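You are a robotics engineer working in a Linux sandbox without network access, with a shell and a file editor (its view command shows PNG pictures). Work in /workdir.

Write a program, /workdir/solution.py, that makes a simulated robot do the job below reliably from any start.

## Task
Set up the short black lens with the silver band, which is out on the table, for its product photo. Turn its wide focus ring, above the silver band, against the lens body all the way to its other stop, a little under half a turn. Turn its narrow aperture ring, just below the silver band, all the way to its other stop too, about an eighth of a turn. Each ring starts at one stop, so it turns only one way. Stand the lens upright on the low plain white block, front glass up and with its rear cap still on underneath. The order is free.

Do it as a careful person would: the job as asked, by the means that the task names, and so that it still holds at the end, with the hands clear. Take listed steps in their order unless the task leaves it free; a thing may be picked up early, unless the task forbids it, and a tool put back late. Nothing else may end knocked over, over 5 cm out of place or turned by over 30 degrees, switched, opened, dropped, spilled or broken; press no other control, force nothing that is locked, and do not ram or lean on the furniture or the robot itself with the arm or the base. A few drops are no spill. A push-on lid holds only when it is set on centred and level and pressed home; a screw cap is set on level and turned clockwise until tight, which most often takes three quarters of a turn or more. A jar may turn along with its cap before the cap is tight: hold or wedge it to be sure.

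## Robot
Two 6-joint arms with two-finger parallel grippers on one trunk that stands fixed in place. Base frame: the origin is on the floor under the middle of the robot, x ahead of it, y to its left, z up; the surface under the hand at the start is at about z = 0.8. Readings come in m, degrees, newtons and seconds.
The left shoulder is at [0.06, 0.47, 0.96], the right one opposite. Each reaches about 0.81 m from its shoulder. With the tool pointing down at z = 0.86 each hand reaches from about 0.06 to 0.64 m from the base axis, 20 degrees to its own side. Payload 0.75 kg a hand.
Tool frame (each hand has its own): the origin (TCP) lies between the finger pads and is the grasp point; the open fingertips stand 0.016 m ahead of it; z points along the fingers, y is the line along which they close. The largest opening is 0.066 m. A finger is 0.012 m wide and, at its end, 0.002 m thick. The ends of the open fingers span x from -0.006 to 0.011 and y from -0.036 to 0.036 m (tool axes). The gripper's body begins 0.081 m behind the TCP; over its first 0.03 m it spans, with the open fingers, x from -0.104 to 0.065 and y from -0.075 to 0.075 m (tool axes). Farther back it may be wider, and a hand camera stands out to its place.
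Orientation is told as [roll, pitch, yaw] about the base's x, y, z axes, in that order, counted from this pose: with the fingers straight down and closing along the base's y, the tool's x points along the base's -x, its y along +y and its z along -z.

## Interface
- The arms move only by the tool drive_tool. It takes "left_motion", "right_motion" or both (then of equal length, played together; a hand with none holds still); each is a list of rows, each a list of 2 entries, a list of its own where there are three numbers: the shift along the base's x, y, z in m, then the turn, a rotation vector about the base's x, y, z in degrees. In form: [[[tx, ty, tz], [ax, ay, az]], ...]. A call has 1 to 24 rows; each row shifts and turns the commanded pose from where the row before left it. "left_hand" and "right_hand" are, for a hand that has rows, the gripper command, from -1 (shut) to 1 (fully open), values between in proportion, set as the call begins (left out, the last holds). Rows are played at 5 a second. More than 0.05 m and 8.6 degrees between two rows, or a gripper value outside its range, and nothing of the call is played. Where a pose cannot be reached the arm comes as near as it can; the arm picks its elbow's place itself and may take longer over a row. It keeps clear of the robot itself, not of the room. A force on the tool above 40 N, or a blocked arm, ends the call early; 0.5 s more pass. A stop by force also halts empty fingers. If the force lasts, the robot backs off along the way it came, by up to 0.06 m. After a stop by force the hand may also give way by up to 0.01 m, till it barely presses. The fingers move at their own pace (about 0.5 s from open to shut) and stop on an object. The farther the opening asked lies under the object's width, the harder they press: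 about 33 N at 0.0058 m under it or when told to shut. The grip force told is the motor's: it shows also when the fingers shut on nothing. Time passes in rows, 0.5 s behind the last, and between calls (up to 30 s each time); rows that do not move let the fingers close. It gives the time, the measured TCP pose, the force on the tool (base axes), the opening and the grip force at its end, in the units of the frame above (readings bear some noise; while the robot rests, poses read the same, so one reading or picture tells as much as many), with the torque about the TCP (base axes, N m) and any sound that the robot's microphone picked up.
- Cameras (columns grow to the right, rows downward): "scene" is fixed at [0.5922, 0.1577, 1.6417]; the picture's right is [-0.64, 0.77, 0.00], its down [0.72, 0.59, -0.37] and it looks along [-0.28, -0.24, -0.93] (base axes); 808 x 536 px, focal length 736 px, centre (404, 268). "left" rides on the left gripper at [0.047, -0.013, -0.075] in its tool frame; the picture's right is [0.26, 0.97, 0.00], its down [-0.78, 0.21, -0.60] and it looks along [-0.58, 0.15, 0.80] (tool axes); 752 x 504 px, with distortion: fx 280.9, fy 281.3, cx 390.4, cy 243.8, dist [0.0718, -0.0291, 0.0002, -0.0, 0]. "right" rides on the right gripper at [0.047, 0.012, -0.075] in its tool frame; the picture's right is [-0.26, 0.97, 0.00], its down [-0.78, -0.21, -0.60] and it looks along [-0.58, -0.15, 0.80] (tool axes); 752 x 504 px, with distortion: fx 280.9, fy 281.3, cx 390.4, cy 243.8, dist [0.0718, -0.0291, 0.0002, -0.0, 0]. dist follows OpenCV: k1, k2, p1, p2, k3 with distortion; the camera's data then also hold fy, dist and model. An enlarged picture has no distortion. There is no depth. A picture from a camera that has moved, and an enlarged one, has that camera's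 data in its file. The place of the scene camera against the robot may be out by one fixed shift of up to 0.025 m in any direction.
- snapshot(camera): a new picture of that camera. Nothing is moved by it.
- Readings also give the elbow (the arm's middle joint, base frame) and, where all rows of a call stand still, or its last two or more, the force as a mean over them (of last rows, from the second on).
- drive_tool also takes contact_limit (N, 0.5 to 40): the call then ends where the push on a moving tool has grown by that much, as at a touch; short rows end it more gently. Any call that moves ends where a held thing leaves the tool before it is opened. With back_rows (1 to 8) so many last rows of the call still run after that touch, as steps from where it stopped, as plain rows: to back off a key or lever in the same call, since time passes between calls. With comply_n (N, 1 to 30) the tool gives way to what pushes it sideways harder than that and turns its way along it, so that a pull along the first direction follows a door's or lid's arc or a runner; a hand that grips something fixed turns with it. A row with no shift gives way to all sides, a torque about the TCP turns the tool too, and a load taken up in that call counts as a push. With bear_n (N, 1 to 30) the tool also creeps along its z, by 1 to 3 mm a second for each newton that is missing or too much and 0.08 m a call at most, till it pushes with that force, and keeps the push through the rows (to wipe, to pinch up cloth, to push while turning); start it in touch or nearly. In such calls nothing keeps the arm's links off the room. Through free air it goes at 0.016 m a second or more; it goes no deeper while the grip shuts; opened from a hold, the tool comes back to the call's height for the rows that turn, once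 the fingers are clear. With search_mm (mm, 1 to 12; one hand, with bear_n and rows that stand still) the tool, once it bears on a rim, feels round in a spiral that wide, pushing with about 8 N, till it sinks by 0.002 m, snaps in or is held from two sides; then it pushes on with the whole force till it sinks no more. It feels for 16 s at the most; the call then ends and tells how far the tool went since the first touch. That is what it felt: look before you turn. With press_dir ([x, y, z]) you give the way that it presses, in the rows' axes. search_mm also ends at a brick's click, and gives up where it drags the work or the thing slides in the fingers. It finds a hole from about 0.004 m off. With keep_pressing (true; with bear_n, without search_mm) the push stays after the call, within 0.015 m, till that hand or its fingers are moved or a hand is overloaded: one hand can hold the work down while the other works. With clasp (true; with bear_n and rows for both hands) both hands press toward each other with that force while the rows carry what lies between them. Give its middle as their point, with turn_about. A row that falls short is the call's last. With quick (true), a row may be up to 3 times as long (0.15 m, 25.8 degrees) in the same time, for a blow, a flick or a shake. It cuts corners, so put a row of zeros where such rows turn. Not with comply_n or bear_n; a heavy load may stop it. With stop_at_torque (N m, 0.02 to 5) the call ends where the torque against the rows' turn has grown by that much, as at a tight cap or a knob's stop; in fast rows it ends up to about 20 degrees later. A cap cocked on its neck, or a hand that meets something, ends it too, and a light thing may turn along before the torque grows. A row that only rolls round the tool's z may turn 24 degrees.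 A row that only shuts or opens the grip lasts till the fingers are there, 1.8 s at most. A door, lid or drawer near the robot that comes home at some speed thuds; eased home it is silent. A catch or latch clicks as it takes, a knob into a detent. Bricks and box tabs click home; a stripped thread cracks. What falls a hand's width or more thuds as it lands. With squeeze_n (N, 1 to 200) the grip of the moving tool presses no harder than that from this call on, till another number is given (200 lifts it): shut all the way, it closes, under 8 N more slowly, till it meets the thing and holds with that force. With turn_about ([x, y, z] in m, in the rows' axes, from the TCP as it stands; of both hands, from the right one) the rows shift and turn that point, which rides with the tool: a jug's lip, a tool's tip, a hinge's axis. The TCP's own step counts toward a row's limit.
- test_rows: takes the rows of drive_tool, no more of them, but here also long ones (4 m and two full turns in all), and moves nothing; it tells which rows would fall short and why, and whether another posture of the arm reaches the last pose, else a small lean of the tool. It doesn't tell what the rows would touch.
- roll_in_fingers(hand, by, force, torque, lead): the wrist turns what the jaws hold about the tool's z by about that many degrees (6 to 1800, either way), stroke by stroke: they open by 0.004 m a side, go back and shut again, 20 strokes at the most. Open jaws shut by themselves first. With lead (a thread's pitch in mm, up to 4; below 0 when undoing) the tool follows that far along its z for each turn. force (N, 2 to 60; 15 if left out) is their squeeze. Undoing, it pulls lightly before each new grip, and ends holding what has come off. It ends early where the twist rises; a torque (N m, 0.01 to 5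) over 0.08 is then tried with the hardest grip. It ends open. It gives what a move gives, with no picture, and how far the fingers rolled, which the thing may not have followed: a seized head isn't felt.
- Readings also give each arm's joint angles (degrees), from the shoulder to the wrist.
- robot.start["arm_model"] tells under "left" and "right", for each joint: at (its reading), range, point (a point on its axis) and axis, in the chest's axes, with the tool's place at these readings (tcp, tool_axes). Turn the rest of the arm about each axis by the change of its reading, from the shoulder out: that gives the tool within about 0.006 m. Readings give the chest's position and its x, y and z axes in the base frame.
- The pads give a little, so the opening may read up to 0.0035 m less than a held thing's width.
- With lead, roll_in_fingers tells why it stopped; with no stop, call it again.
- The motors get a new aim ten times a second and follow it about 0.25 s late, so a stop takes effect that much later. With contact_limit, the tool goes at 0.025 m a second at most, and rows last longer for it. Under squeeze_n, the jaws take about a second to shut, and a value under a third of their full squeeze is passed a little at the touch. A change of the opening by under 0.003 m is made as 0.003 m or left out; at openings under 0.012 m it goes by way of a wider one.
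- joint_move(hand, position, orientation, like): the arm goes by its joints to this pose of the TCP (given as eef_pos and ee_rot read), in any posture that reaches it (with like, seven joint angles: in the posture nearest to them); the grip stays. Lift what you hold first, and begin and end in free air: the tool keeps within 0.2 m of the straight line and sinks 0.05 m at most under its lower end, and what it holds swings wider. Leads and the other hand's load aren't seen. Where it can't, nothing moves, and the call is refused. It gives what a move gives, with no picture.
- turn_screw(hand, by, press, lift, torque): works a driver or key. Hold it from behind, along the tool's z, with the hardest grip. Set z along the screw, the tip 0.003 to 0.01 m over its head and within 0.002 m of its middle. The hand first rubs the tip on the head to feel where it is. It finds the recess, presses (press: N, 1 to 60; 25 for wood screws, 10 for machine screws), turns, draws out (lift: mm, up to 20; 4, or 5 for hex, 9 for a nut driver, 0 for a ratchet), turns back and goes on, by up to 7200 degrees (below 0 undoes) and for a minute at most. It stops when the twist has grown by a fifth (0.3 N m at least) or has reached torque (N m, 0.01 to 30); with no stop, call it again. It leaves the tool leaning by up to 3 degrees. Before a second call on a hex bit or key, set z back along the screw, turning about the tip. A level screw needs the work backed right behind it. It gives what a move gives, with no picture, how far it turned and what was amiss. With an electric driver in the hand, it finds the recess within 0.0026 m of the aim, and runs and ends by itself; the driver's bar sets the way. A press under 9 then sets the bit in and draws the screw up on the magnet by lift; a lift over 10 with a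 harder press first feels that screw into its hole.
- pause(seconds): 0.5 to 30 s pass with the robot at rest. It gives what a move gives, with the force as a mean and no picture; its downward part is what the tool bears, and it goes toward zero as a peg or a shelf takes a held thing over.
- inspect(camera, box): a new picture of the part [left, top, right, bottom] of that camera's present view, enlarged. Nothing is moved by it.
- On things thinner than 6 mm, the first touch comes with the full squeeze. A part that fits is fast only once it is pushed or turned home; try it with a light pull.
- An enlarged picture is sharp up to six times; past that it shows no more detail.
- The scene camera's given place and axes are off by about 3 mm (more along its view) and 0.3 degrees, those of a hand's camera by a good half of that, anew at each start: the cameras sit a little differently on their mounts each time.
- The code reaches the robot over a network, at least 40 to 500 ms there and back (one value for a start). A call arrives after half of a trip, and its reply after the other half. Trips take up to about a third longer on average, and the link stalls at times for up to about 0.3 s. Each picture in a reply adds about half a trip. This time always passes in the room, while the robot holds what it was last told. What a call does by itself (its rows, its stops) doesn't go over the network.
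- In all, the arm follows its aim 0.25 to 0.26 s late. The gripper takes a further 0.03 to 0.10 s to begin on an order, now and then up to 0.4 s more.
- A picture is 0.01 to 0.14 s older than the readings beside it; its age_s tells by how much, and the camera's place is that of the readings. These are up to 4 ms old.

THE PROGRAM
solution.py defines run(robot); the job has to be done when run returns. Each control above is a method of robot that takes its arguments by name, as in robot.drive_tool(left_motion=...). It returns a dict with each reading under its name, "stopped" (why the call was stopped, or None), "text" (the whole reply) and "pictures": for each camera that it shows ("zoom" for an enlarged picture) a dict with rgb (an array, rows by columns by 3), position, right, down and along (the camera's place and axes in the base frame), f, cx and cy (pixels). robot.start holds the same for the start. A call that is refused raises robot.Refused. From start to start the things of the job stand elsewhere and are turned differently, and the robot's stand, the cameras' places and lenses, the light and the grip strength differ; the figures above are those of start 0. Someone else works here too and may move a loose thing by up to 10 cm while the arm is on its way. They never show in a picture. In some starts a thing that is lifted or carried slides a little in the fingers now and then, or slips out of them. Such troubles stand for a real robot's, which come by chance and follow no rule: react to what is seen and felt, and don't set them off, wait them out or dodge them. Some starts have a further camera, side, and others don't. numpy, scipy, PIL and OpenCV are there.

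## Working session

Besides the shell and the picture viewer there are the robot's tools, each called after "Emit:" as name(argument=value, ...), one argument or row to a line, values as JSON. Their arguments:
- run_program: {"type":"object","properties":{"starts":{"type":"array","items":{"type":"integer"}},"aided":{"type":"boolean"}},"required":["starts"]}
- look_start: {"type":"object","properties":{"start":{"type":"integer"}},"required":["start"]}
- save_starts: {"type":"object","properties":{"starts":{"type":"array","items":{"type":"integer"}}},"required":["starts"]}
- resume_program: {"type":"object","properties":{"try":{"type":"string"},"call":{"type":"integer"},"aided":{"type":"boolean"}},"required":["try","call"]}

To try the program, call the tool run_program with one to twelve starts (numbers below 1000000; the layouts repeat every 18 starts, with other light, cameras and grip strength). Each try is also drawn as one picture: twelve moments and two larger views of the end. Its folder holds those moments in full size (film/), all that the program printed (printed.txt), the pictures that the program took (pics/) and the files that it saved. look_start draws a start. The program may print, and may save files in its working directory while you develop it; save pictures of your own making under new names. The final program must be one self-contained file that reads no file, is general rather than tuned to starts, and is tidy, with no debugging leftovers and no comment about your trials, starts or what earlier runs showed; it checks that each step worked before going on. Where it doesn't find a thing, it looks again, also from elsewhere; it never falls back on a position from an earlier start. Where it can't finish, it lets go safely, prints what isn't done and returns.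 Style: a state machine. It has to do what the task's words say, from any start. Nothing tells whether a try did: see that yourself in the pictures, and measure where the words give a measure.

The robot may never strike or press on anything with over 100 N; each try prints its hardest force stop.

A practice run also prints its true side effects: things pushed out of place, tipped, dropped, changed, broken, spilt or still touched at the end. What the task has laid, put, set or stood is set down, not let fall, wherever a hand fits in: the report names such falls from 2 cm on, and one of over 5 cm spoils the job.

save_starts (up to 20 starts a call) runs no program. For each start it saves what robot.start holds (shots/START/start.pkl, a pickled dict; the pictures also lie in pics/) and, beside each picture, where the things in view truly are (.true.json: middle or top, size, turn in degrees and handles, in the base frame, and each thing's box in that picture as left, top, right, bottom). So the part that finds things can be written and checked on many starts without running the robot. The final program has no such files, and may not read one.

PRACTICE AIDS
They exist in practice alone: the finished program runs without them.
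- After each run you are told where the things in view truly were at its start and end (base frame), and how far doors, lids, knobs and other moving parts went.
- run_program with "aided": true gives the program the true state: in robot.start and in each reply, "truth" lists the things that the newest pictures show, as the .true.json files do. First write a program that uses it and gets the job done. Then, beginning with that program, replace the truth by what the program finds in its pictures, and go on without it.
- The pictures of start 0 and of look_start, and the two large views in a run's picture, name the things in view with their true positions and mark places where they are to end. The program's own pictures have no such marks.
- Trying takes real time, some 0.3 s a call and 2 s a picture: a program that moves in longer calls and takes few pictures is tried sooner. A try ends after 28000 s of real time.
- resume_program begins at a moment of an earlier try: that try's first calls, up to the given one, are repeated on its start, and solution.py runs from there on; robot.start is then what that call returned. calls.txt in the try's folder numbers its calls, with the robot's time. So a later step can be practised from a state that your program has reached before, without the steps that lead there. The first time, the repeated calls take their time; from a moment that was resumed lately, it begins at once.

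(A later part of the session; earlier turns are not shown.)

```bash
cd /workdir; ls; cat build.sh; wc -l src/*; cat src/a_head.py
```

```text
__pycache__
build.sh
dev
final.py
pics
runs
shots
solution.py
src
src_v1
start0
#!/bin/bash
cd /workdir
cat src/a_head.py src/b_vision.py src/c_arm.py src/d_job.py > final.py
if [ "$1" = final ]; then cp final.py solution.py; else cat final.py dev/wrap.py > solution.py; fi
python3 -m py_compile solution.py
  118 src/a_head.py
  251 src/b_vision.py
  209 src/c_arm.py
  428 src/d_job.py
 1006 total
"""Sets a lens up for its product photo.

The left hand holds the lens by its front barrel from above and rolls it, while the right hand
pinches first the aperture ring and then the focus ring, until each is felt at its other stop.
The right hand then stands the lens on the white block, watched by the left hand's camera.
Lengths are in metres, angles in degrees.
"""
from collections import namedtuple

import cv2
import numpy as np
from scipy.ndimage import map_coordinates
from scipy.optimize import least_squares
from scipy.spatial.transform import Rotation

UP = np.array([0.0, 0.0, 1.0])
TABLE = 0.8
BLOCK_SIDE, BLOCK_TOP = 0.09, TABLE + 0.04
CLEARANCE = 0.013   # under the lens while it is carried

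# The lens as a stack of cylinders, from its foot up: bottom, top, radius, 1 if silver.
PROFILE = np.array([
    (0.0000, 0.0118, 0.0292, 0),   # rear cap
    (0.0118, 0.0156, 0.0289, 1),   # mount
    (0.0156, 0.0214, 0.0316, 0),   # aperture ring, grip
    (0.0214, 0.0270, 0.0309, 0),   # aperture ring, numbers
    (0.0270, 0.0344, 0.0322, 1),   # silver band
    (0.0344, 0.0375, 0.0318, 0),
    (0.0375, 0.0443, 0.0329, 0),   # focus ring, scale
    (0.0443, 0.0701, 0.0333, 0),   # focus ring, grip
    (0.0701, 0.0715, 0.0320, 0),
    (0.0715, 0.0890, 0.0300, 0),   # front barrel
])
LENS_MIDDLE = 0.045

# Outline of the open finger on the tool's +y side, as the hand's camera sees it (tool axes).
FINGER_EDGES = np.array([(-0.0149, 0.0363, -0.0237), (-0.0020, 0.0332, 0.0163),
                         (0.0079, 0.0336, 0.0174), (0.0148, 0.0437, -0.0126)])
FINGER_SHAPE = np.array([(-0.0330, 0.0406, -0.080), (-0.0020, 0.0332, 0.0163), (0.0079, 0.0336, 0.0174),
                         (0.0225, 0.0550, -0.046), (0.0200, 0.0700, -0.060), (-0.0300, 0.0700, -0.080)])
OPEN_WIDTH = 0.066

Pose = namedtuple('Pose', 'p R')
Lens = namedtuple('Lens', 'foot axis')
Block = namedtuple('Block', 'top yaw')
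Ring = namedtuple('Ring', 'name span height short pitch widths squeeze lift lead')

# For each ring: its travel; the height of the pinch on the lens and how far short of the lens's axis
# the fingertips end; the right hand's pitch; the openings that tell a good pinch, and its force; how
# high the lens is held meanwhile; and how far the left hand begins turned from the right one's way.
RINGS = (Ring('aperture', 45, 0.0240, -0.007, 20, (0.0610, 0.0637), 20, 0.028, 20),
         Ring('focus', 150, 0.0600, 0.006, 12, (0.0625, 0.0665), 15, 0.012, 85))

STOP_TWIST = 0.15   # N m beyond the wrist's own friction
MOST_PINCHES = 6
MOST_TROUBLES = 3


# ---------------------------------------------------------------- geometry

def turn(vector):
    return Rotation.from_rotvec(vector, degrees=True).as_matrix()


def turn_between(first, second):
    return Rotation.from_matrix(second @ first.T).as_rotvec(degrees=True)


def about_y(angle):
    c, s = np.cos(np.radians(angle)), np.sin(np.radians(angle))
    return np.array([[c, 0, s], [0, 1, 0], [-s, 0, c]])


def about_z(angle):
    c, s = np.cos(np.radians(angle)), np.sin(np.radians(angle))
    return np.array([[c, -s, 0], [s, c, 0], [0, 0, 1]])


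def heading(azimuth):
    return about_z(azimuth)[:, 0]


def azimuth_of(vector):
    return np.degrees(np.arctan2(vector[1], vector[0]))


def angle_between(a, b):
    return np.degrees(np.arctan2(np.linalg.norm(np.cross(a, b)), a @ b))


def frame_of(axis):
    """The shortest rotation that takes the vertical onto axis."""
    normal = np.cross(UP, axis)
    return turn(normal / (np.linalg.norm(normal) + 1e-12) * angle_between(UP, axis))


def aim(azimuth, pitch):
    """Tool axes for fingers that point along azimuth, pitch below level, and close sideways."""
    return about_z(azimuth) @ about_y(90 + pitch)


def flat(vector):
    return np.hypot(vector[..., 0], vector[..., 1])


def lattice(*axes):
    return np.stack(np.meshgrid(*axes, indexing='ij'), -1).reshape(-1, len(axes))


def peaks(points, scores, count, apart):
    """The best points that lie at least `apart` from each other."""
    scores, found = scores.copy(), []
    while len(found) < count and scores.max() > 0:
        found.append(points[scores.argmax()])
        scores[np.linalg.norm(points - found[-1], axis=1) < apart] = 0
    return found
```

```bash
cd /workdir; cat src/b_vision.py
```

```text
# ---------------------------------------------------------------- vision

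class View:
    """A picture, as brightness and its logarithm, with the camera that took it."""

    def __init__(self, picture):
        self.eye = np.array(picture['position'], float)
        u, _, v = np.linalg.svd([picture['right'], picture['down'], picture['along']])
        self.axes = u @ v
        self.focal = np.array([picture['f'], picture.get('fy', picture['f'])])
        self.centre = np.array([picture['cx'], picture['cy']]) - 0.5
        self.dist = np.array(picture.get('dist', np.zeros(5)), float)
        self.light = cv2.GaussianBlur(picture['rgb'].mean(2).astype(np.float32) + 12, (0, 0), 0.8)
        self.gray = np.log(self.light)
        self.clear = np.zeros(self.gray.shape, np.uint8)
        self.clear[3:-3, 3:-3] = 1

    def project(self, points):
        local = (points - self.eye) @ self.axes.T
        depth = np.maximum(local[..., 2], 1e-3)
        x, y = local[..., 0] / depth, local[..., 1] / depth
        r = np.minimum(x * x + y * y, 3.0)
        k1, k2, p1, p2, k3 = self.dist
        gain = 1 + r * (k1 + r * (k2 + r * k3))
        bent = [x * gain + 2 * p1 * x * y + p2 * (r + 2 * x * x), y * gain + p1 * (r + 2 * y * y) + 2 * p2 * x * y]
        return np.stack(bent, -1) * self.focal + self.centre

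    def normals(self, points, tangents, outward):
        """Picture places of edge points, and the edges' normals there, on the outward side."""
        uv = self.project(points)
        along = self.project(points + tangents * 1e-4) - uv
        normal = np.c_[-along[:, 1], along[:, 0]] / (flat(along)[:, None] + 1e-12)
        return uv, normal * np.sign(((self.project(points + outward * 1e-4) - uv) * normal).sum(1))[:, None]

    def pixel(self, image, uv):
        height, width = image.shape
        return image[np.clip(uv[..., 1] + 0.5, 0, height - 1).astype(int),
                     np.clip(uv[..., 0] + 0.5, 0, width - 1).astype(int)]

    def shows(self, uv):
        return self.pixel(self.clear, uv) > 0

    def hide(self, corners):
        """Leaves a polygon in space out of all searches."""
        share = np.linspace(0, 1, 12)[:, None]
        rim = np.vstack([a + (b - a) * share for a, b in zip(corners, np.roll(corners, -1, 0))])
        outline = [np.round(self.project(rim)).astype(np.int32)]
        cv2.fillPoly(self.clear, outline, 0)
        cv2.polylines(self.clear, outline, True, 0, 7)

    def edges_near(self, uv, normal, reach):
        """The clearest step from dark to bright along each normal: its place and its weight."""
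        steps = np.arange(-reach, reach + 0.1, 0.5)
        line = uv[:, None] + normal[:, None] * np.r_[steps[0] - 1, steps[0] - 0.5, steps,
                                                     steps[-1] + 0.5, steps[-1] + 1][None, :, None]
        values = map_coordinates(self.light, [line[..., 1], line[..., 0]], order=1, mode='nearest')
        rise = (values[:, 4:] - values[:, :-4]) / values.mean(1)[:, None]
        best = (rise * np.exp(-0.5 * (steps / reach) ** 2)).argmax(1)
        inner, rows = np.clip(best, 1, len(steps) - 2), np.arange(len(best))
        before, peak, after = rise[rows, inner - 1], rise[rows, inner], rise[rows, inner + 1]
        offset = steps[inner] + 0.25 * np.clip((before - after) / np.minimum(before - 2 * peak + after, -1e-6), -2, 2)
        return uv + normal * offset[:, None], np.clip((peak - 0.08) / 0.2, 0, 1) * (best == inner)


def finger_offset(view, tool):
    """How far the open fingers lie from where the camera's data put them (tool axes).

    Returns that and the share of their edges that the picture bears out."""
    points, tangents, outward = [], [], []
    for side in (1, -1):
        corners = FINGER_EDGES * (1, side, 1)
        for a, b, count in zip(corners[:-1], corners[1:], (14, 5, 12)):
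            run = a + (b - a) * np.linspace(0, 1, count + 2)[1:-1, None]
            points.append(run)
            tangents.append(np.tile(b - a, (count, 1)))
            outward.append(run - (0.002, 0.036 * side, -0.005))
    points, tangents, outward = (np.vstack(part) @ tool.R.T for part in (points, tangents, outward))
    points, offset = points + tool.p, np.zeros(3)
    for reach in (16, 10, 5, 3):
        uv, normal = view.normals(points + offset / 1000, tangents, outward)
        found, weight = view.edges_near(uv, normal, reach)
        fit = least_squares(lambda x: ((view.project(points + x / 1000) - found) * normal).sum(1) * weight,
                            offset, loss='cauchy', f_scale=reach / 8)
        offset = fit.x
    matched = (weight > 0.5) & (abs(fit.fun) < 1.2)
    return tool.R.T @ offset / 1000, matched.mean() * (np.linalg.norm(offset) < 8)


def first_hit(eye, rays):
    """Distance to the lens along each ray (lens axes), and what is hit: 0 black, 1 silver, 2 nothing."""
    a = (rays[:, :2] ** 2).sum(1)[:, None] + 1e-12
    b = (rays[:, :2] @ eye[:2])[:, None]
    square = b * b - a * (eye[:2] @ eye[:2] - PROFILE[:, 2] ** 2)
    root = np.sqrt(np.maximum(square, 0))
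    climb = np.where(abs(rays[:, 2]) < 1e-9, 1e-9, rays[:, 2])[:, None]
    low, high = (PROFILE[:, 0] - eye[2]) / climb, (PROFILE[:, 1] - eye[2]) / climb
    enter = np.maximum((-b - root) / a, np.minimum(low, high))
    leave = np.minimum((-b + root) / a, np.maximum(low, high))
    enter = np.where((square > 0) & (enter < leave) & (enter > 0), enter, np.inf)
    distance = enter.min(1)
    return distance, np.where(np.isfinite(distance), PROFILE[enter.argmin(1), 3], 2)


def lens_edges(view, lens):
    """The black-to-bright edges that the lens would show: points (lens axes), places, normals."""
    frame = frame_of(lens.axis)
    eye = frame.T @ (view.eye - lens.foot)
    facing = np.arctan2(eye[1], eye[0])
    angles = facing + np.linspace(0, 2 * np.pi, 72, endpoint=False)
    circle = np.c_[np.cos(angles), np.sin(angles), 0 * angles]
    points, tangents = [], []
    for bottom, top, radius, _ in PROFILE:
        for height in (bottom, top):
            points.append(circle * radius + UP * height)
            tangents.append(np.cross(UP, circle))
        if flat(eye) > radius:
            heights = np.arange(bottom + 0.001, top - 0.0005, 0.0015)[:, None]
            for side in (1, -1):
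                flank = np.degrees(facing + side * np.arccos(radius / flat(eye)))
                points.append(heading(flank) * radius + UP * heights)
                tangents.append(np.tile(UP, (len(heights), 1)))
    points, tangents = np.vstack(points), np.vstack(tangents)
    distance = np.linalg.norm(points - eye, axis=1)
    across = np.cross(points - eye, tangents)
    across /= np.linalg.norm(across, axis=1)[:, None] + 1e-12
    (near_a, a), (near_b, b), (_, wide_a), (_, wide_b) = (
        first_hit(eye, (points + across * gap - eye) / distance[:, None]) for gap in (2e-4, -2e-4, 12e-4, -12e-4))
    keep = ((a == 0) != (b == 0)) & (a == wide_a) & (b == wide_b) & (np.maximum(near_a, near_b) > distance - 0.002)
    outward = across[keep] * np.where(a[keep] > 0, 1, -1)[:, None]
    uv, normal = view.normals(lens.foot + points[keep] @ frame.T, tangents[keep] @ frame.T, outward @ frame.T)
    return points[keep], uv, normal


def fit_lens(view, lens, guess, lean):
    """Draws the lens onto the picture's edges; its axis is expected within about `lean` of the guess's.

    Returns the lens and the share of its outline that the picture bears out."""
    zoom = max(1.0, view.focal[0] / np.linalg.norm(lens.foot + lens.axis * LENS_MIDDLE - view.eye) / 1800)
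    for reach in np.round(np.array([9, 6, 4, 2.5, 2.5]) * zoom + 0.1):
        points, uv, normal = lens_edges(view, lens)
        shown = view.shows(uv)
        if shown.sum() < 30:
            return lens, 0.0
        points, normal, frame = points[shown], normal[shown], frame_of(lens.axis)
        found, weight = view.edges_near(uv[shown], normal, reach)
        middle = lens.foot + lens.axis * LENS_MIDDLE

        def moved(x):
            axes = turn(frame @ (x[3], x[4], 0)) @ frame
            return middle + x[:3] / 1000 - axes[:, 2] * LENS_MIDDLE, axes

        def misses(x):
            foot, axes = moved(x)
            return ((view.project(foot + points @ axes.T) - found) * normal).sum(1)

        def cost(x):
            miss, scale = misses(x) * weight, max(0.5, reach / 6)
            soft = np.sign(miss) * scale * np.sqrt(np.log1p((miss / scale) ** 2))
            foot, axes = moved(x)
            return np.r_[soft, np.degrees(axes[:, 2] - guess.axis) / lean, (foot - guess.foot) / 0.015]

        best = least_squares(cost, np.zeros(5), max_nfev=12).x
        foot, axes = moved(best)
        lens = Lens(foot, axes[:, 2])
    matched = (weight > 0.3) & (abs(misses(best)) < 1.2 * zoom)
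    return lens, matched.sum() / max(shown.sum(), 0.6 * len(shown))


def track_lens(view, guess, lean=4.0, reach=0.018):
    """Finds the lens within reach of a guess. Returns it and the share of its outline seen."""
    points, uv, normal = lens_edges(view, guess)
    if view.shows(uv).sum() < 20:
        return guess, 0.0
    points, normal = guess.foot + points[::2] @ frame_of(guess.axis).T, normal[::2]
    shifts = lattice(*[np.linspace(-reach, reach, 13)] * 3)
    uv = view.project(points + shifts[:, None])
    span = normal * max(2.0, reach / 9 * view.focal[0] / np.linalg.norm(points.mean(0) - view.eye))
    rise = np.clip(view.pixel(view.gray, uv + span) - view.pixel(view.gray, uv - span), -0.6, 0.6)
    scores = (rise * view.shows(uv)).mean(1) * (1 - 0.05 * np.linalg.norm(shifts, axis=1) / reach)
    best = guess, 0.0
    for shift in peaks(shifts, scores, 3, reach / 2) + [np.zeros(3)]:
        start = Lens(guess.foot + shift, guess.axis)
        result = track_lens(view, start, lean) if reach > 0.02 else fit_lens(view, start, guess, lean)
        if result[1] > best[1]:
            best = result
        if best[1] > 0.7:
            break
    return best


def search_lens(view, level):
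    """Finds the lens standing anywhere in reach at that level. Returns it and the share of it seen."""
    feet = lattice(np.arange(0.25, 0.74, 0.005), np.arange(-0.3, 0.36, 0.005), [level])
    away = (feet - view.eye) * (1, 1, 0)
    away /= flat(away)[:, None] + 1e-9
    side = np.cross(UP, away)

    def brightness(offsets):
        uv = np.stack([view.project(feet + away * a + side * s + UP * h) for a, s, h in offsets])
        return view.pixel(view.gray, uv), view.shows(uv)

    inside, inside_shown = brightness([(0, s, h) for s in (-0.022, 0, 0.022) for h in (0.006, 0.05, 0.08)]
                                      + [(0.02, 0, 0.085), (-0.02, 0, 0.004)])
    outside, outside_shown = brightness([(0, s, h) for s in (-0.044, 0.044) for h in (0.0, 0.045, 0.089)]
                                        + [(a * 0.04, s, 0.045 + a * 0.045) for a in (1, -1) for s in (-0.022, 0.022)])
    dark = (inside * inside_shown).sum(0) / np.maximum(inside_shown.sum(0), 1)
    scores = (np.clip(outside - dark, 0, 1.5) * outside_shown).mean(0) - 0.5
    scores *= (inside_shown.mean(0) > 0.8) & (np.linalg.norm(feet - view.eye, axis=1) < view.focal[0] / 500)
    best = None, 0.0
    for foot in peaks(feet, scores, 5, 0.03):
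        lens, share = track_lens(view, Lens(foot, UP), lean=2.0)
        if share > best[1] and abs(lens.foot[2] - level) < 0.06:
            best = lens, share
        if best[1] > 0.7:
            break
    return best


def search_block(view, centre, up, reach):
    """Finds the block's square top in the plane through centre, within reach of it.

    The top is a little brighter than the block's sides and the shade around it. Returns the
    block and how clearly its edges show (0 to 1)."""
    step, frame = 0.0015, frame_of(up)
    count, half = int((reach + BLOCK_SIDE) / step), round(BLOCK_SIDE / 2 / step)
    ticks = np.arange(-count, count + 1) * step
    offsets = np.stack(np.meshgrid(ticks, ticks, [0.0]), -1)[:, :, 0]
    uv = view.project(centre + offsets @ frame.T).astype(np.float32)
    plane, shown = cv2.remap(view.gray, uv, None, cv2.INTER_LINEAR), view.shows(uv)
    if shown.sum() < 1000:
        return None, 0.0
    white = shown & (plane > np.percentile(plane[shown], 85) - 0.7)
    white = cv2.erode(white.astype(np.float32), np.ones((9, 9)))
    ridge = np.array([[0.25, 0, -0.75, -0.75, 0, 0.75, 0.75, 0, -0.25]], np.float32)
    best = None, 0.0
    for yaw in range(0, 90, 3):
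        warp = cv2.getRotationMatrix2D((count, count), yaw, 1)
        image, valid = (cv2.warpAffine(layer, warp, plane.shape) for layer in (plane, white))
        pairs = []
        for gray, mask in ((image, valid), (image.T.copy(), valid.T)):
            rise = np.clip(cv2.filter2D(cv2.blur(gray, (1, 3)), -1, ridge) / 0.08, -1, 1) * mask
            line = cv2.blur(rise, (1, 2 * half - 3))
            rising, falling = (np.maximum(side, cv2.dilate(side, np.ones((1, 3))) * 0.9) for side in (line, -line))
            pairs.append(np.maximum(np.roll(rising, half, 1) + np.roll(falling, -half, 1), 0) / 2)
        scores = np.sqrt(pairs[0] * pairs[1].T) * (flat(offsets) < reach)
        row, column = np.unravel_index(scores.argmax(), scores.shape)
        if scores[row, column] > best[1]:
            best = Block(centre + frame @ about_z(yaw) @ offsets[row, column], yaw), scores[row, column]
    return best
```

```bash
cd /workdir; cat src/c_arm.py
```

```text
# ---------------------------------------------------------------- arms

class Trouble(Exception):
    """A step did not go as planned."""


class Stopped(Trouble):
    """The robot ended a move early."""


class Arm:
    """One arm with its gripper and camera.

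    Joints are waist, shoulder, elbow, forearm twist, wrist bend and wrist roll. They sag and
    stick, so every move leads them by their friction and ends with a small fading shake that
    leaves them in the middle of their dead bands, where they stay."""

    SHAKE = (1.1, 1.1, -0.9, -0.9, 0.7, 0.7, 0, 0)
    LIMITS = np.array([120, 90, 160, 165, 104, 172])

    def __init__(self, robot, side, readings):
        self.robot, self.side, self.readings = robot, side, readings
        model, chest = robot.start['arm_model'][side], np.array(robot.start['chest position'])
        points = np.array(model['point'])
        self.shoulder = chest + points[1]
        self.upper, self.fore, self.hand = np.linalg.norm(
            np.diff([points[1], points[3], points[5], model['tcp']], axis=0), axis=1)
        self.sense = np.sign(model['axis'][0][2])
        self.bend_sign = 1
        self.command = self.pose
        self.bias = np.zeros(6)
        self.held_width = None
        view, tool = View(robot.start['pictures'][side]), self.pose
        self.mount = Pose(tool.R.T @ (view.eye - tool.p), view.axes @ tool.R)
        self.finger_shift, self.finger_share = finger_offset(view, tool)

    # readings

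    @property
    def pose(self):
        angles = Rotation.from_euler('xyz', self.readings[self.side + '_ee_rot'], degrees=True)
        return Pose(np.array(self.readings[self.side + '_eef_pos']), angles.as_matrix() @ about_y(180))

    @property
    def width(self):
        return self.readings[self.side + '_width']

    @property
    def twist(self):
        """Torque on the tool about the vertical."""
        return self.readings[self.side + '_ft_torque'][2]

    def look(self):
        """A picture from the hand's camera, placed so that it is true to the fingers."""
        view = View(self.robot.snapshot(camera=self.side)['pictures'][self.side])
        axes = view.axes.T @ self.mount.R
        tool = Pose(view.eye - axes @ self.mount.p, axes)
        if self.finger_share < 0.95 and self.width > OPEN_WIDTH - 0.0003:
            shift, share = finger_offset(view, tool)
            if share > self.finger_share:
                self.finger_shift, self.finger_share = shift, share
        view.eye -= tool.R @ self.finger_shift * (self.finger_share > 0.5)
        shape = FINGER_SHAPE - (0, (OPEN_WIDTH - self.width) / 2, 0)
        for side in (1, -1):
            view.hide(tool.p + (shape * (1, side, 1)) @ tool.R.T)
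        return view

    # kinematics

    def pose_at(self, q):
        upper, fore = about_z(q[0]) @ about_y(q[1]), about_z(q[0]) @ about_y(q[1] + q[2])
        tool = fore @ about_z(q[3]) @ about_y(q[4]) @ about_z(q[5])
        return Pose(self.shoulder + upper[:, 2] * self.upper + fore[:, 2] * self.fore + tool[:, 2] * self.hand, tool)

    def joints_for(self, pose):
        wrist = pose.p - pose.R[:, 2] * self.hand - self.shoulder
        span, a, b = np.linalg.norm(wrist), self.upper, self.fore
        cosines = [(a * a + span * span - b * b) / (2 * a * span), (span * span - a * a - b * b) / (2 * a * b)]
        inner, elbow = np.degrees(np.arccos(np.clip(cosines, -1, 1)))
        waist, shoulder = azimuth_of(wrist), angle_between(UP, wrist) - inner
        rest, sign = (about_z(waist) @ about_y(shoulder + elbow)).T @ pose.R, self.bend_sign
        return np.array([waist, shoulder, elbow, azimuth_of(rest[:, 2] * sign), sign * angle_between(UP, rest[:, 2]),
                         azimuth_of(rest[2] * (-sign, sign, 0))])

    def reaches(self, pose, margin=1.0):
        """Whether the pose is clear of the joints' limits, a straight elbow and a straight wrist."""
        q = self.joints_for(pose)
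        return (abs(q) < self.LIMITS).all() and q[2] > 12 + 20 * margin and abs(q[4]) > 5 + 15 * margin

    def friction(self, q):
        """Sag and half the dead band of each joint."""
        tool = self.pose_at(q)
        wrist = flat(tool.p - tool.R[:, 2] * self.hand - self.shoulder)
        sag = np.array([0, 3.3 * wrist + flat(tool.p - self.shoulder) - 0.75, 0.5, 0, 0.2 * flat(tool.R[:, 2]), 0])
        if self.held_width:
            reach = flat(tool.p - self.shoulder)
            sag[1:3] += 0.9 * reach, 0.9 * (reach - self.upper * np.sin(np.radians(q[1])))
        return sag + self.bias, np.array([0.2, 0.2 + 2.15 * wrist, 0.47, 0.25, 0.35, 0.3])

    # motion

    def note(self, reply):
        self.readings.update(reply)
        if reply['stopped']:
            self.command = self.pose
        if self.held_width and self.width < self.held_width - 0.004:
            self.held_width = None
            raise Trouble(f'the lens has left the {self.side} hand')
        if reply['stopped']:
            raise Stopped(reply['stopped'])

    def rows_through(self, path):
        rows = []
        for pose in map(self.pose_at, path):
            shift, spin = pose.p - self.command.p, turn_between(self.command.R, pose.R)
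            parts = int(max(np.linalg.norm(shift) / 0.049, np.linalg.norm(spin) / 8.5)) + 1
            rows += [[(shift / parts).tolist(), (spin / parts).tolist()]] * parts
            self.command = pose
        return rows

    def play(self, path, **options):
        rows = self.rows_through(path)
        for chunk in np.array_split(np.arange(len(rows)), (len(rows) + 23) // 24):
            self.note(self.robot.drive_tool(**{self.side + '_motion': [rows[i] for i in chunk]}, **options))

    def line_to(self, goal, step, lead=None):
        """Joint commands along the straight line to goal, and how far each then leads into its dead band."""
        start = self.pose
        spin = turn_between(start.R, goal.R)
        count = int(max(np.linalg.norm(goal.p - start.p) / step, np.linalg.norm(spin) / 6)) + 1
        q, lead, path = self.joints_for(start), np.zeros(6) if lead is None else lead, []
        for share in np.arange(1, count + 1) / count:
            pose = Pose(start.p + (goal.p - start.p) * share, turn(spin * share) @ start.R)
            if not self.reaches(pose, margin=0):
                raise Trouble(f'the {self.side} arm cannot reach there')
            last, q = q, self.joints_for(pose)
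            sag, band = self.friction(q)
            lead = np.clip(lead + (q - last) / 0.2, -0.85, 0.85)
            path.append(q - sag + lead * band)
        return path, lead

    def move(self, goal, step=0.025, tolerance=0.01):
        """Goes straight to goal, till the tool is within tolerance, and half of it across the fingers."""
        q = self.joints_for(goal)
        for _ in range(5):
            path, lead = self.line_to(goal, step)
            sag, band = self.friction(q)
            self.play(path + [q - sag + band * np.where(lead < 0, -1, 1) * size for size in self.SHAKE])
            self.bias += np.clip(self.joints_for(self.pose) - q, -1, 1) * (0.3, 0.6, 0.5, 0.2, 0.4, 0.2)
            miss = self.pose.p - goal.p
            if np.linalg.norm(miss) < tolerance and abs(miss @ goal.R[:, 1]) < tolerance / 2:
                break

    def shift(self, by, **options):
        self.move(Pose(self.pose.p + by, self.pose.R), **options)

    def swing(self, goal, bend_sign):
        """Goes to goal by the joints, through free air, into the posture with that wrist bend."""
        self.bend_sign = bend_sign
        q = self.joints_for(goal)
        like = [q[0] * self.sense, q[1] - 11, 0, q[2] + 11, q[3] * self.sense, q[4], q[5] * self.sense]
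        angles = Rotation.from_matrix(goal.R @ about_y(180)).as_euler('xyz', degrees=True)
        reply = self.robot.joint_move(hand=self.side, position=goal.p.tolist(), orientation=angles.tolist(),
                                      like=[float(angle) for angle in like])
        self.command, self.bias = goal, np.zeros(6)
        self.note(reply)

    def at_ease(self):
        """The joint command under which the arm stays where it is without pushing."""
        q = self.joints_for(self.pose)
        return q - self.friction(q)[0]

    def roll_path(self, by, rows):
        q = self.joints_for(self.command)
        return [q - np.eye(6)[5] * by * (row + 1) / rows for row in range(rows)]

    def roll(self, by, speed=8.0):
        """Turns the downward tool anticlockwise, seen from above, by its last joint. Returns how far it went."""
        before, path = self.joints_for(self.pose)[5], self.roll_path(by, int(abs(by) / speed) + 1)
        try:
            self.play(path + path[-1:] * 2)
        except Stopped:
            self.play([self.at_ease()] * 2)
        return before - self.joints_for(self.pose)[5]

    def close(self, squeeze):
        self.play([self.joints_for(self.command)] * 6, **{self.side + '_hand': -1, 'squeeze_n': squeeze})

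    def open(self):
        self.held_width = None
        self.play([self.at_ease()] * 4, **{self.side + '_hand': 1})

    def touch_down(self, drop):
        """Lowers what the hand holds by about drop, till it stands."""
        floor = self.pose.p[2] - drop
        if drop > 0.012:
            self.shift(-UP * (drop - 0.008), step=0.008)
        start, heights = self.pose, []
        for depth in np.arange(0.004, start.p[2] - floor + 0.04, 0.004):
            q = self.joints_for(Pose(start.p - UP * depth, start.R))
            sag, band = self.friction(q)
            lead = np.clip((q - self.joints_for(start)) / 0.3, -0.85, 0.85)
            self.play([q - sag + lead * band] * 2)
            heights.append(self.pose.p[2])
            if len(heights) > 2 and heights[-3] - heights[-1] < 0.0025 and heights[-1] - start.p[2] + depth > 0.007:
                return
        raise Trouble('found nothing to set the lens on')
```

```bash
cd /workdir; cat src/d_job.py
```

```text
# ---------------------------------------------------------------- the job

def hold_pose(lens, azimuth, pitch, height, contact):
    """The tool's pose that puts `contact` (tool axes) on the lens's axis at that height."""
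    axes = frame_of(lens.axis) @ aim(azimuth, pitch)
    return Pose(lens.foot + lens.axis * height - axes @ contact, axes)


def barrel_pose(lens, azimuth, pitch):
    return hold_pose(lens, azimuth, pitch, 0.0835, (0.001 if pitch == 90 else 0.0027, 0, 0.011))


def ring_pose(lens, azimuth, ring):
    """The fingertips' upper corners lie on the ring, beside its widest place."""
    short = Lens(lens.foot - heading(azimuth) * ring.short, lens.axis)
    return hold_pose(short, azimuth, ring.pitch, ring.height, FINGER_EDGES[1] * (1, 0, 1))


def at_level(point, level):
    return np.r_[point[:2], level]


def distance_to_line(point, start, end):
    way = (end - start) * (1, 1, 0)
    return flat(start + way * np.clip((point - start) @ way / (way @ way + 1e-9), 0, 1) - point)


class Progress:
    """How far the work on a ring has come."""

    def __init__(self, ring):
        self.ring = ring
        self.sense = -1     # the way the lens is to roll in the ring
        self.turned = 0.0   # how far it has rolled freely
        self.pinches = 0
        self.doubted = self.done = False

    def note_stop(self):
        """A stop at once is the one the ring began at. One that comes early is felt for a second time."""
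        travel = self.turned * self.sense
        if travel < self.ring.span / 3:
            self.sense = -self.sense
        elif travel > self.ring.span - 14 or self.doubted:
            self.done = True
        else:
            self.doubted = True


class Job:
    """The state machine: each state is a method that returns the next one."""

    def __init__(self, robot):
        self.robot = robot
        readings = dict(robot.start)
        self.left, self.right = Arm(robot, 'left', readings), Arm(robot, 'right', readings)
        self.lens = self.block = None
        self.level = TABLE          # of the surface under the lens
        self.first_foot = None      # where the lens was found first
        self.azimuth = 0.0          # along which the right hand comes to the rings
        self.rest_height = TABLE    # of the holding tool, when the lens would stand
        self.upright = UP           # the lens's axis as it stood, in the holding arm's readings
        self.in_hand = None         # the lens in the holding tool's axes
        self.progress = [Progress(ring) for ring in RINGS]
        self.placed = False

    def run(self):
        state, troubles = self.survey, 0
        while state and troubles <= MOST_TROUBLES:
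            try:
                state = state()
            except (Trouble, self.robot.Refused) as trouble:
                print(f'{state.__name__}: {trouble}')
                troubles += 1
                self.let_go()
                state = self.survey
        undone = [f'the {part.ring.name} ring is not at its other stop' for part in self.progress if not part.done]
        undone += ['the lens is not standing on the block'] * (not self.placed)
        print('Not done: ' + '; '.join(undone) if undone else 'Done.')

    @property
    def next_ring(self):
        return next((part for part in self.progress if not part.done and part.pinches < MOST_PINCHES), None)

    # seeing

    def fixed_views(self):
        for camera in ('scene', 'side'):
            if camera in self.robot.start['pictures']:
                yield View(self.robot.snapshot(camera=camera)['pictures'][camera])

    def all_views(self):
        """Pictures from the fixed cameras, then from the left hand in several places."""
        yield from self.fixed_views()
        for azimuth, out in ((-42, 0.40), (-60, 0.48), (-25, 0.45), (-50, 0.55), (-75, 0.45)):
            place = self.left.shoulder + heading(azimuth) * out
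            self.left.move(Pose(at_level(place, TABLE + 0.26), aim(azimuth, 62)), step=0.04, tolerance=0.03)
            yield self.left.look()

    def see_lens(self, arm, reach=0.018):
        """Follows the lens with a hand's camera. Returns whether that shows it."""
        lens, share = track_lens(arm.look(), self.lens, reach=reach)
        seen = share > 0.45 and angle_between(lens.axis, UP) < 16
        if seen:
            self.lens = lens
        return seen

    def see_block(self, view):
        block, share = search_block(view, np.array([0.5, 0.0, BLOCK_TOP]), UP, 0.32)
        if share > 0.4:
            self.block = block
        return share > 0.4

    def lens_in_hand(self, arm):
        tool = arm.pose
        return Lens(tool.p + tool.R @ self.in_hand.foot, tool.R @ self.in_hand.axis)

    def note_hold(self, arm):
        tool = arm.pose
        self.in_hand = Lens(tool.R.T @ (self.lens.foot - tool.p), tool.R.T @ self.lens.axis)

    def check_hold(self, arm):
        """Sees how the lens sits in the hand now, and that the fingers still have enough of it."""
        before = self.lens = self.lens_in_hand(arm)
        if self.see_lens(arm):
            self.note_hold(arm)
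            self.rest_height += before.foot[2] - self.lens.foot[2]
        if (FINGER_EDGES[2] * (1, 0, 1) - self.in_hand.foot) @ self.in_hand.axis > 0.085:
            raise Trouble('the lens has slid to the fingertips')

    # moving

    def park(self, arm):
        side = np.sign(arm.shoulder[1])
        azimuth, out, height, pitch = (-48, 0.34, 0.27, 75) if side > 0 else (42, 0.40, 0.23, 10)
        goal = Pose(at_level(arm.shoulder + heading(azimuth) * out, TABLE + height), aim(azimuth, pitch))
        if np.linalg.norm(arm.pose.p - goal.p) > 0.03 or np.linalg.norm(turn_between(arm.pose.R, goal.R)) > 8:
            arm.swing(goal, int(side))

    def rise(self, arm):
        """Takes the hand up, clear of the lens's top."""
        gap = self.level + 0.15 - arm.pose.p[2]
        if gap > 0:
            arm.shift(UP * gap, step=0.008)

    def home_in(self, arm, pose_for, offsets):
        """Brings the hand to pose_for(lens) by way of two offsets, and looks at each place."""
        stages = ((offsets[0], 0.03, 0.02, 0.045), (offsets[1], 0.012, 0.004, 0.018), (0, 0.005, 0.003, 0.012))
        for stage, (offset, step, tolerance, reach) in enumerate(stages):
            for attempt in range(4):
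                goal = pose_for(self.lens)
                arm.move(Pose(goal.p + offset, goal.R), step=step, tolerance=tolerance * 0.8)
                if not self.see_lens(arm, reach):
                    raise Trouble(f'the {arm.side} camera does not show the lens where it was')
                miss = pose_for(self.lens).p + offset - arm.pose.p
                if max(np.linalg.norm(miss), abs(miss @ goal.R[:, 1]) / 0.6) < tolerance * (1 + attempt / 6):
                    break
                if stage == 2 and np.linalg.norm(miss) > 0.009:
                    raise Trouble('the lens is not between the fingers')
            else:
                raise Trouble(f'the {arm.side} hand does not come to the lens')

    def take(self, arm, azimuth, pitch):
        """Grips the standing lens by its front barrel."""
        if pitch > 45:
            offsets = -aim(azimuth, pitch)[:, 2] * [[0.08], [0.025]]
        else:
            offsets = -heading(azimuth) * [[0.09], [0.04]] + UP * 0.004
        self.home_in(arm, lambda lens: barrel_pose(lens, azimuth, pitch), offsets)
        arm.close(8)
        arm.close(200)
        if not 0.057 < arm.width < 0.061:
            raise Trouble('the fingers are not on the barrel')
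        arm.held_width, self.rest_height, self.upright = arm.width, arm.pose.p[2], self.lens.axis
        self.note_hold(arm)

    def bring(self, arm, clearance, place=None, spin=0.0):
        """Takes the held lens to that clearance over its level, and over that place, upright and spun."""
        tool, lens = arm.pose, self.lens_in_hand(arm)
        lean = angle_between(lens.axis, self.upright)
        axes = about_z(spin) @ (frame_of(self.upright) @ frame_of(lens.axis).T if lean > 5 else np.eye(3)) @ tool.R
        floor = lens.foot[2] - tool.p[2] + self.rest_height
        goal = Pose(at_level(lens.foot if place is None else place, floor + clearance) - axes @ self.in_hand.foot, axes)
        self.rest_height = goal.p[2] - clearance
        arm.move(goal, step=0.008 if place is None else 0.012, tolerance=0.005)
        self.check_hold(arm)

    def set_level(self, level):
        self.rest_height += level - self.level
        self.level = level

    def transfer(self, arm, place, level, spin=0.0):
        """Carries the lens, just taken, to a little above that place, over the block if need be."""
        start, block = self.lens.foot, self.block.top
        in_the_way = distance_to_line(block, start, place) < min(0.12, flat(block - start) - 0.005)
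        height = max(level, self.level, BLOCK_TOP * in_the_way) + CLEARANCE
        self.bring(arm, height - self.level)
        self.set_level(level)
        self.bring(arm, height - level, place, spin)

    def set_down(self, arm):
        arm.touch_down(arm.pose.p[2] - self.rest_height)
        self.lens = self.lens_in_hand(arm)
        arm.open()
        self.rise(arm)

    def release_ring(self, roll=0):
        """Opens the right hand and draws it back. The lens may roll on meanwhile, so that a brushing
        finger can only turn the ring toward its new stop."""
        left, right = self.left, self.right
        left.play([left.at_ease()] * 2)
        right.open()
        start = right.pose
        rows = right.rows_through(right.line_to(Pose(start.p - heading(self.azimuth) * 0.012, start.R), 0.0025)[0])
        reply = self.robot.drive_tool(right_motion=rows, left_motion=left.rows_through(left.roll_path(roll, len(rows))))
        right.note(reply)
        left.note(reply)
        right.shift(-heading(self.azimuth) * 0.04, step=0.01)

    def let_go(self):
        """Sets the lens down if it is held, and takes both hands clear of it."""
        def right_off_ring():
            if not self.right.held_width and flat(self.right.pose.p - self.left.pose.p) < 0.07:
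                self.right.open()
                self.right.shift(-heading(self.azimuth) * 0.06, step=0.01)

        def put_down(arm):
            if arm.held_width:
                arm.touch_down(arm.pose.p[2] - self.rest_height)

        steps = [right_off_ring]
        for arm in (self.right, self.left):
            steps += [lambda arm=arm: put_down(arm), arm.open, lambda arm=arm: self.rise(arm)]
        for step in steps + [lambda: self.park(self.right), lambda: self.park(self.left)]:
            try:
                step()
            except (Trouble, self.robot.Refused) as trouble:
                print(f'letting go: {trouble}')

    # planning

    def best_azimuth(self, foot):
        """The right hand's best way to the rings of a lens at foot, as (cost, azimuth); None if there is none.

        The camera under that hand has to pass beside the block."""
        lens, choices = Lens(at_level(foot, TABLE + 0.02), UP), []
        for azimuth in range(0, 61, 10):
            way = heading(azimuth)
            room = distance_to_line(self.block.top, foot - way * 0.075, foot - way * 0.2)
            poses = [ring_pose(lens, azimuth, ring) for ring in RINGS]
            if room > 0.11 and all(map(self.right.reaches, poses)):
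                stretch = max(0, 50 - self.right.joints_for(poses[0])[2])
                choices.append((max(0, 0.15 - room) + abs(azimuth - 40) / 2000 + stretch / 200, azimuth))
        return min(choices, default=None)

    def from_above(self, foot, height):
        return barrel_pose(Lens(at_level(foot, height), UP), 40, 90)

    def work_spot(self):
        """A place near the lens where neither arm has to stretch, well inside the table's edge."""
        foot, choices = self.lens.foot, []
        for spot in lattice(np.arange(0.38, 0.53, 0.01), np.arange(0.02, 0.24, 0.01), [TABLE]):
            pose = self.from_above(spot, TABLE + 0.03)
            way = flat(spot - self.block.top) > 0.125 and self.left.reaches(pose) and self.best_azimuth(spot)
            if way:
                stretch = max(0, 48 - self.left.joints_for(pose)[2])
                inward = max(0, min(self.first_foot[0], 0.46) - spot[0])
                choices.append((flat(spot - foot) / 2 + way[0] + stretch / 150 + 3 * inward, tuple(spot)))
        if not choices:
            raise Trouble('there is no room to work on the lens')
        return np.array(min(choices)[1])

    def plan_carry(self, arms, start, goal):
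        """A hand, a pitch and the azimuths at both ends with which to carry the lens from start to goal."""
        for arm, pitch in arms:
            for swerve in (0, -15, -30, -45) if arm is self.left else (-15, -30, -45, 0):
                for end_swerve in (swerve, -25, -45):
                    ends = np.array([azimuth_of(start - arm.shoulder) + swerve,
                                     azimuth_of(goal - arm.shoulder) + end_swerve])
                    way = [(start + (goal - start) * share + UP * height, ends @ (1 - share, share))
                           for share, height in ((0, 0), (0, 0.07), (0.25, 0), (0.5, 0), (0.75, 0), (1, 0), (1, 0.05))]
                    if all(arm.reaches(barrel_pose(Lens(foot, UP), azimuth, pitch), 0.7) for foot, azimuth in way):
                        return arm, pitch, *ends
        raise Trouble('the lens is out of reach')

    # states

    def survey(self):
        """With both hands out of the way, finds the lens and the block."""
        self.park(self.right)
        self.park(self.left)
        middle, block_seen = None, False
        for view in self.all_views():
            block_seen = block_seen or self.see_block(view)
            if middle is None:
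                lens, share = search_lens(view, TABLE)
                if share > 0.6:
                    eye, middle = view.eye, lens.foot + lens.axis * LENS_MIDDLE
            if middle is not None and self.block:
                on_table, on_block = (at_level(eye + (middle - eye) * (level + LENS_MIDDLE - eye[2]) / (middle - eye)[2],
                                               level) for level in (TABLE, BLOCK_TOP))
                raised = flat(on_block - self.block.top) < 0.05
                if block_seen or raised:
                    self.lens = Lens(on_block if raised else on_table, UP)
                    self.level = self.lens.foot[2]
                    self.first_foot = self.lens.foot if self.first_foot is None else self.first_foot
                    return self.choose
        raise Trouble('the lens is not in sight' if middle is None else 'the block is not in sight')

    def choose(self):
        if not self.next_ring:
            return self.carry if self.level == TABLE else self.check
        within_reach = self.left.reaches(self.from_above(self.lens.foot, self.level + 0.035), 0.8)
        return self.hold if within_reach else self.fetch

    def fetch(self):
        """Brings the lens to where the left hand can take it from above."""
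        spot, seen = self.work_spot(), self.lens.foot
        arms = [(self.left, 70), (self.left, 60), (self.left, 50), (self.right, 25), (self.left, 40), (self.left, 32)]
        arm, pitch, first, last = self.plan_carry(arms, seen, spot)
        self.take(arm, first, pitch)
        self.transfer(arm, spot, TABLE, last - first)
        self.set_down(arm)
        if arm is self.right:
            self.park(arm)
        return self.choose

    def hold(self):
        """The left hand takes the lens from above and holds it over the work spot."""
        spot = self.work_spot()
        self.azimuth = self.best_azimuth(spot)[1]
        self.take(self.left, self.azimuth + 20, 90)
        if flat(spot - self.lens.foot) > 0.012:
            self.transfer(self.left, spot, TABLE)
        return self.pinch

    def pinch(self):
        """The left wrist winds up for the turn, and the right hand takes the next ring."""
        left, right, part = self.left, self.right, self.next_ring
        ring = part.ring
        if left.pose.p[2] < self.rest_height + 0.006:
            self.bring(left, ring.lift)
        yaw, roll = azimuth_of(-left.pose.R[:, 0]), left.joints_for(left.command)[5]
        left.roll(min(self.azimuth - part.sense * ring.lead - yaw, roll + 165))
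        self.bring(left, ring.lift)
        if flat(self.in_hand.foot + self.in_hand.axis * ring.height) > 0.008:
            raise Trouble('the lens sits askew in the left hand')
        self.home_in(right, lambda lens: ring_pose(lens, self.azimuth, ring),
                     -heading(self.azimuth) * [[0.07], [0.028]] + UP * [[0.008], [0]])
        for squeeze in (5, ring.squeeze):
            right.close(squeeze)
            if not ring.widths[0] < right.width < ring.widths[1]:
                raise Trouble(f'the fingers are not on the {ring.name} ring')
        return self.turn_ring

    def turn_ring(self):
        """Rolls the lens in small steps until its ring, which is held still, is felt at a stop.

        At a stop the wrist's torque rises, or rises a little as the lens begins to roll out of the pinch."""
        left, right, part = self.left, self.right, self.next_ring
        widths, twists, felt = [right.width], [0.05] * 3, 0
        while felt < 2 and len(widths) < part.ring.span / 3 + 10 and widths[-1] > widths[0] - 0.003:
            rolled = left.roll(part.sense * (2 if felt else 3))
            widths.append(right.width)
            twists.append(-part.sense * left.twist)
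            resisted = twists[-1] - np.median(twists) > STOP_TWIST / (3 if widths[-1] < widths[-2] - 0.0002 else 1)
            felt = felt + 1 if resisted else 0
            part.turned += rolled * (not resisted)
        part.pinches += 1
        if felt:
            part.note_stop()
        self.release_ring(part.sense * 30 * part.done)
        return self.pinch if self.next_ring else self.put_back

    def put_back(self):
        self.right.shift(-heading(self.azimuth) * 0.03 + UP * 0.05)
        self.check_hold(self.left)
        self.set_down(self.left)
        return self.survey

    def carry(self):
        """The right hand takes the lens and brings it over the block."""
        right, seen = self.right, self.lens.foot
        _, pitch, first, last = self.plan_carry([(right, 32), (right, 25), (right, 18)], seen, self.block.top)
        self.take(right, first, pitch)
        self.transfer(right, self.block.top + self.lens.foot - seen, BLOCK_TOP, last - first)
        return self.place

    def watch_block(self, clearance):
        """From the left hand: the lens, and the block's middle from its foot."""
        left, foot = self.left, self.lens.foot
        azimuth = azimuth_of(foot - left.shoulder)
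        out = min(flat(foot - left.shoulder) - 0.19, 0.57)
        goal = Pose(at_level(left.shoulder + heading(azimuth) * out, TABLE + 0.24), aim(azimuth, 60))
        if np.linalg.norm(left.pose.p - goal.p) > 0.03:
            left.move(goal, step=0.03, tolerance=0.03)
        view = left.look()
        lens, share = track_lens(view, self.lens, reach=0.045)
        if share < 0.5:
            raise Trouble('the left camera does not show the lens')
        block, share = search_block(view, lens.foot - lens.axis * clearance, lens.axis, 0.15)
        if share < 0.25:
            raise Trouble('the left camera does not show the block')
        return lens, (block.top - lens.foot) * (1, 1, 0)

    def place(self):
        right = self.right
        for _ in range(4):
            _, miss = self.watch_block(right.pose.p[2] - self.rest_height)
            if flat(miss) < 0.006:
                self.set_down(right)
                self.right.shift(-heading(azimuth_of(self.right.pose.R[:, 2])) * 0.08 + UP * 0.03)
                return self.check
            self.bring(right, CLEARANCE, self.lens.foot + miss)
        raise Trouble('the lens does not come over the block')

    def check(self):
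        """Sees that the lens stands in the block's middle."""
        lens, miss = self.watch_block(0)
        self.park(self.right)
        self.park(self.left)
        if angle_between(lens.axis, UP) > 10:
            raise Trouble('the lens does not stand upright')
        self.placed = flat(miss) < 0.014
        return None if self.placed else self.carry


def run(robot):
    Job(robot).run()
```

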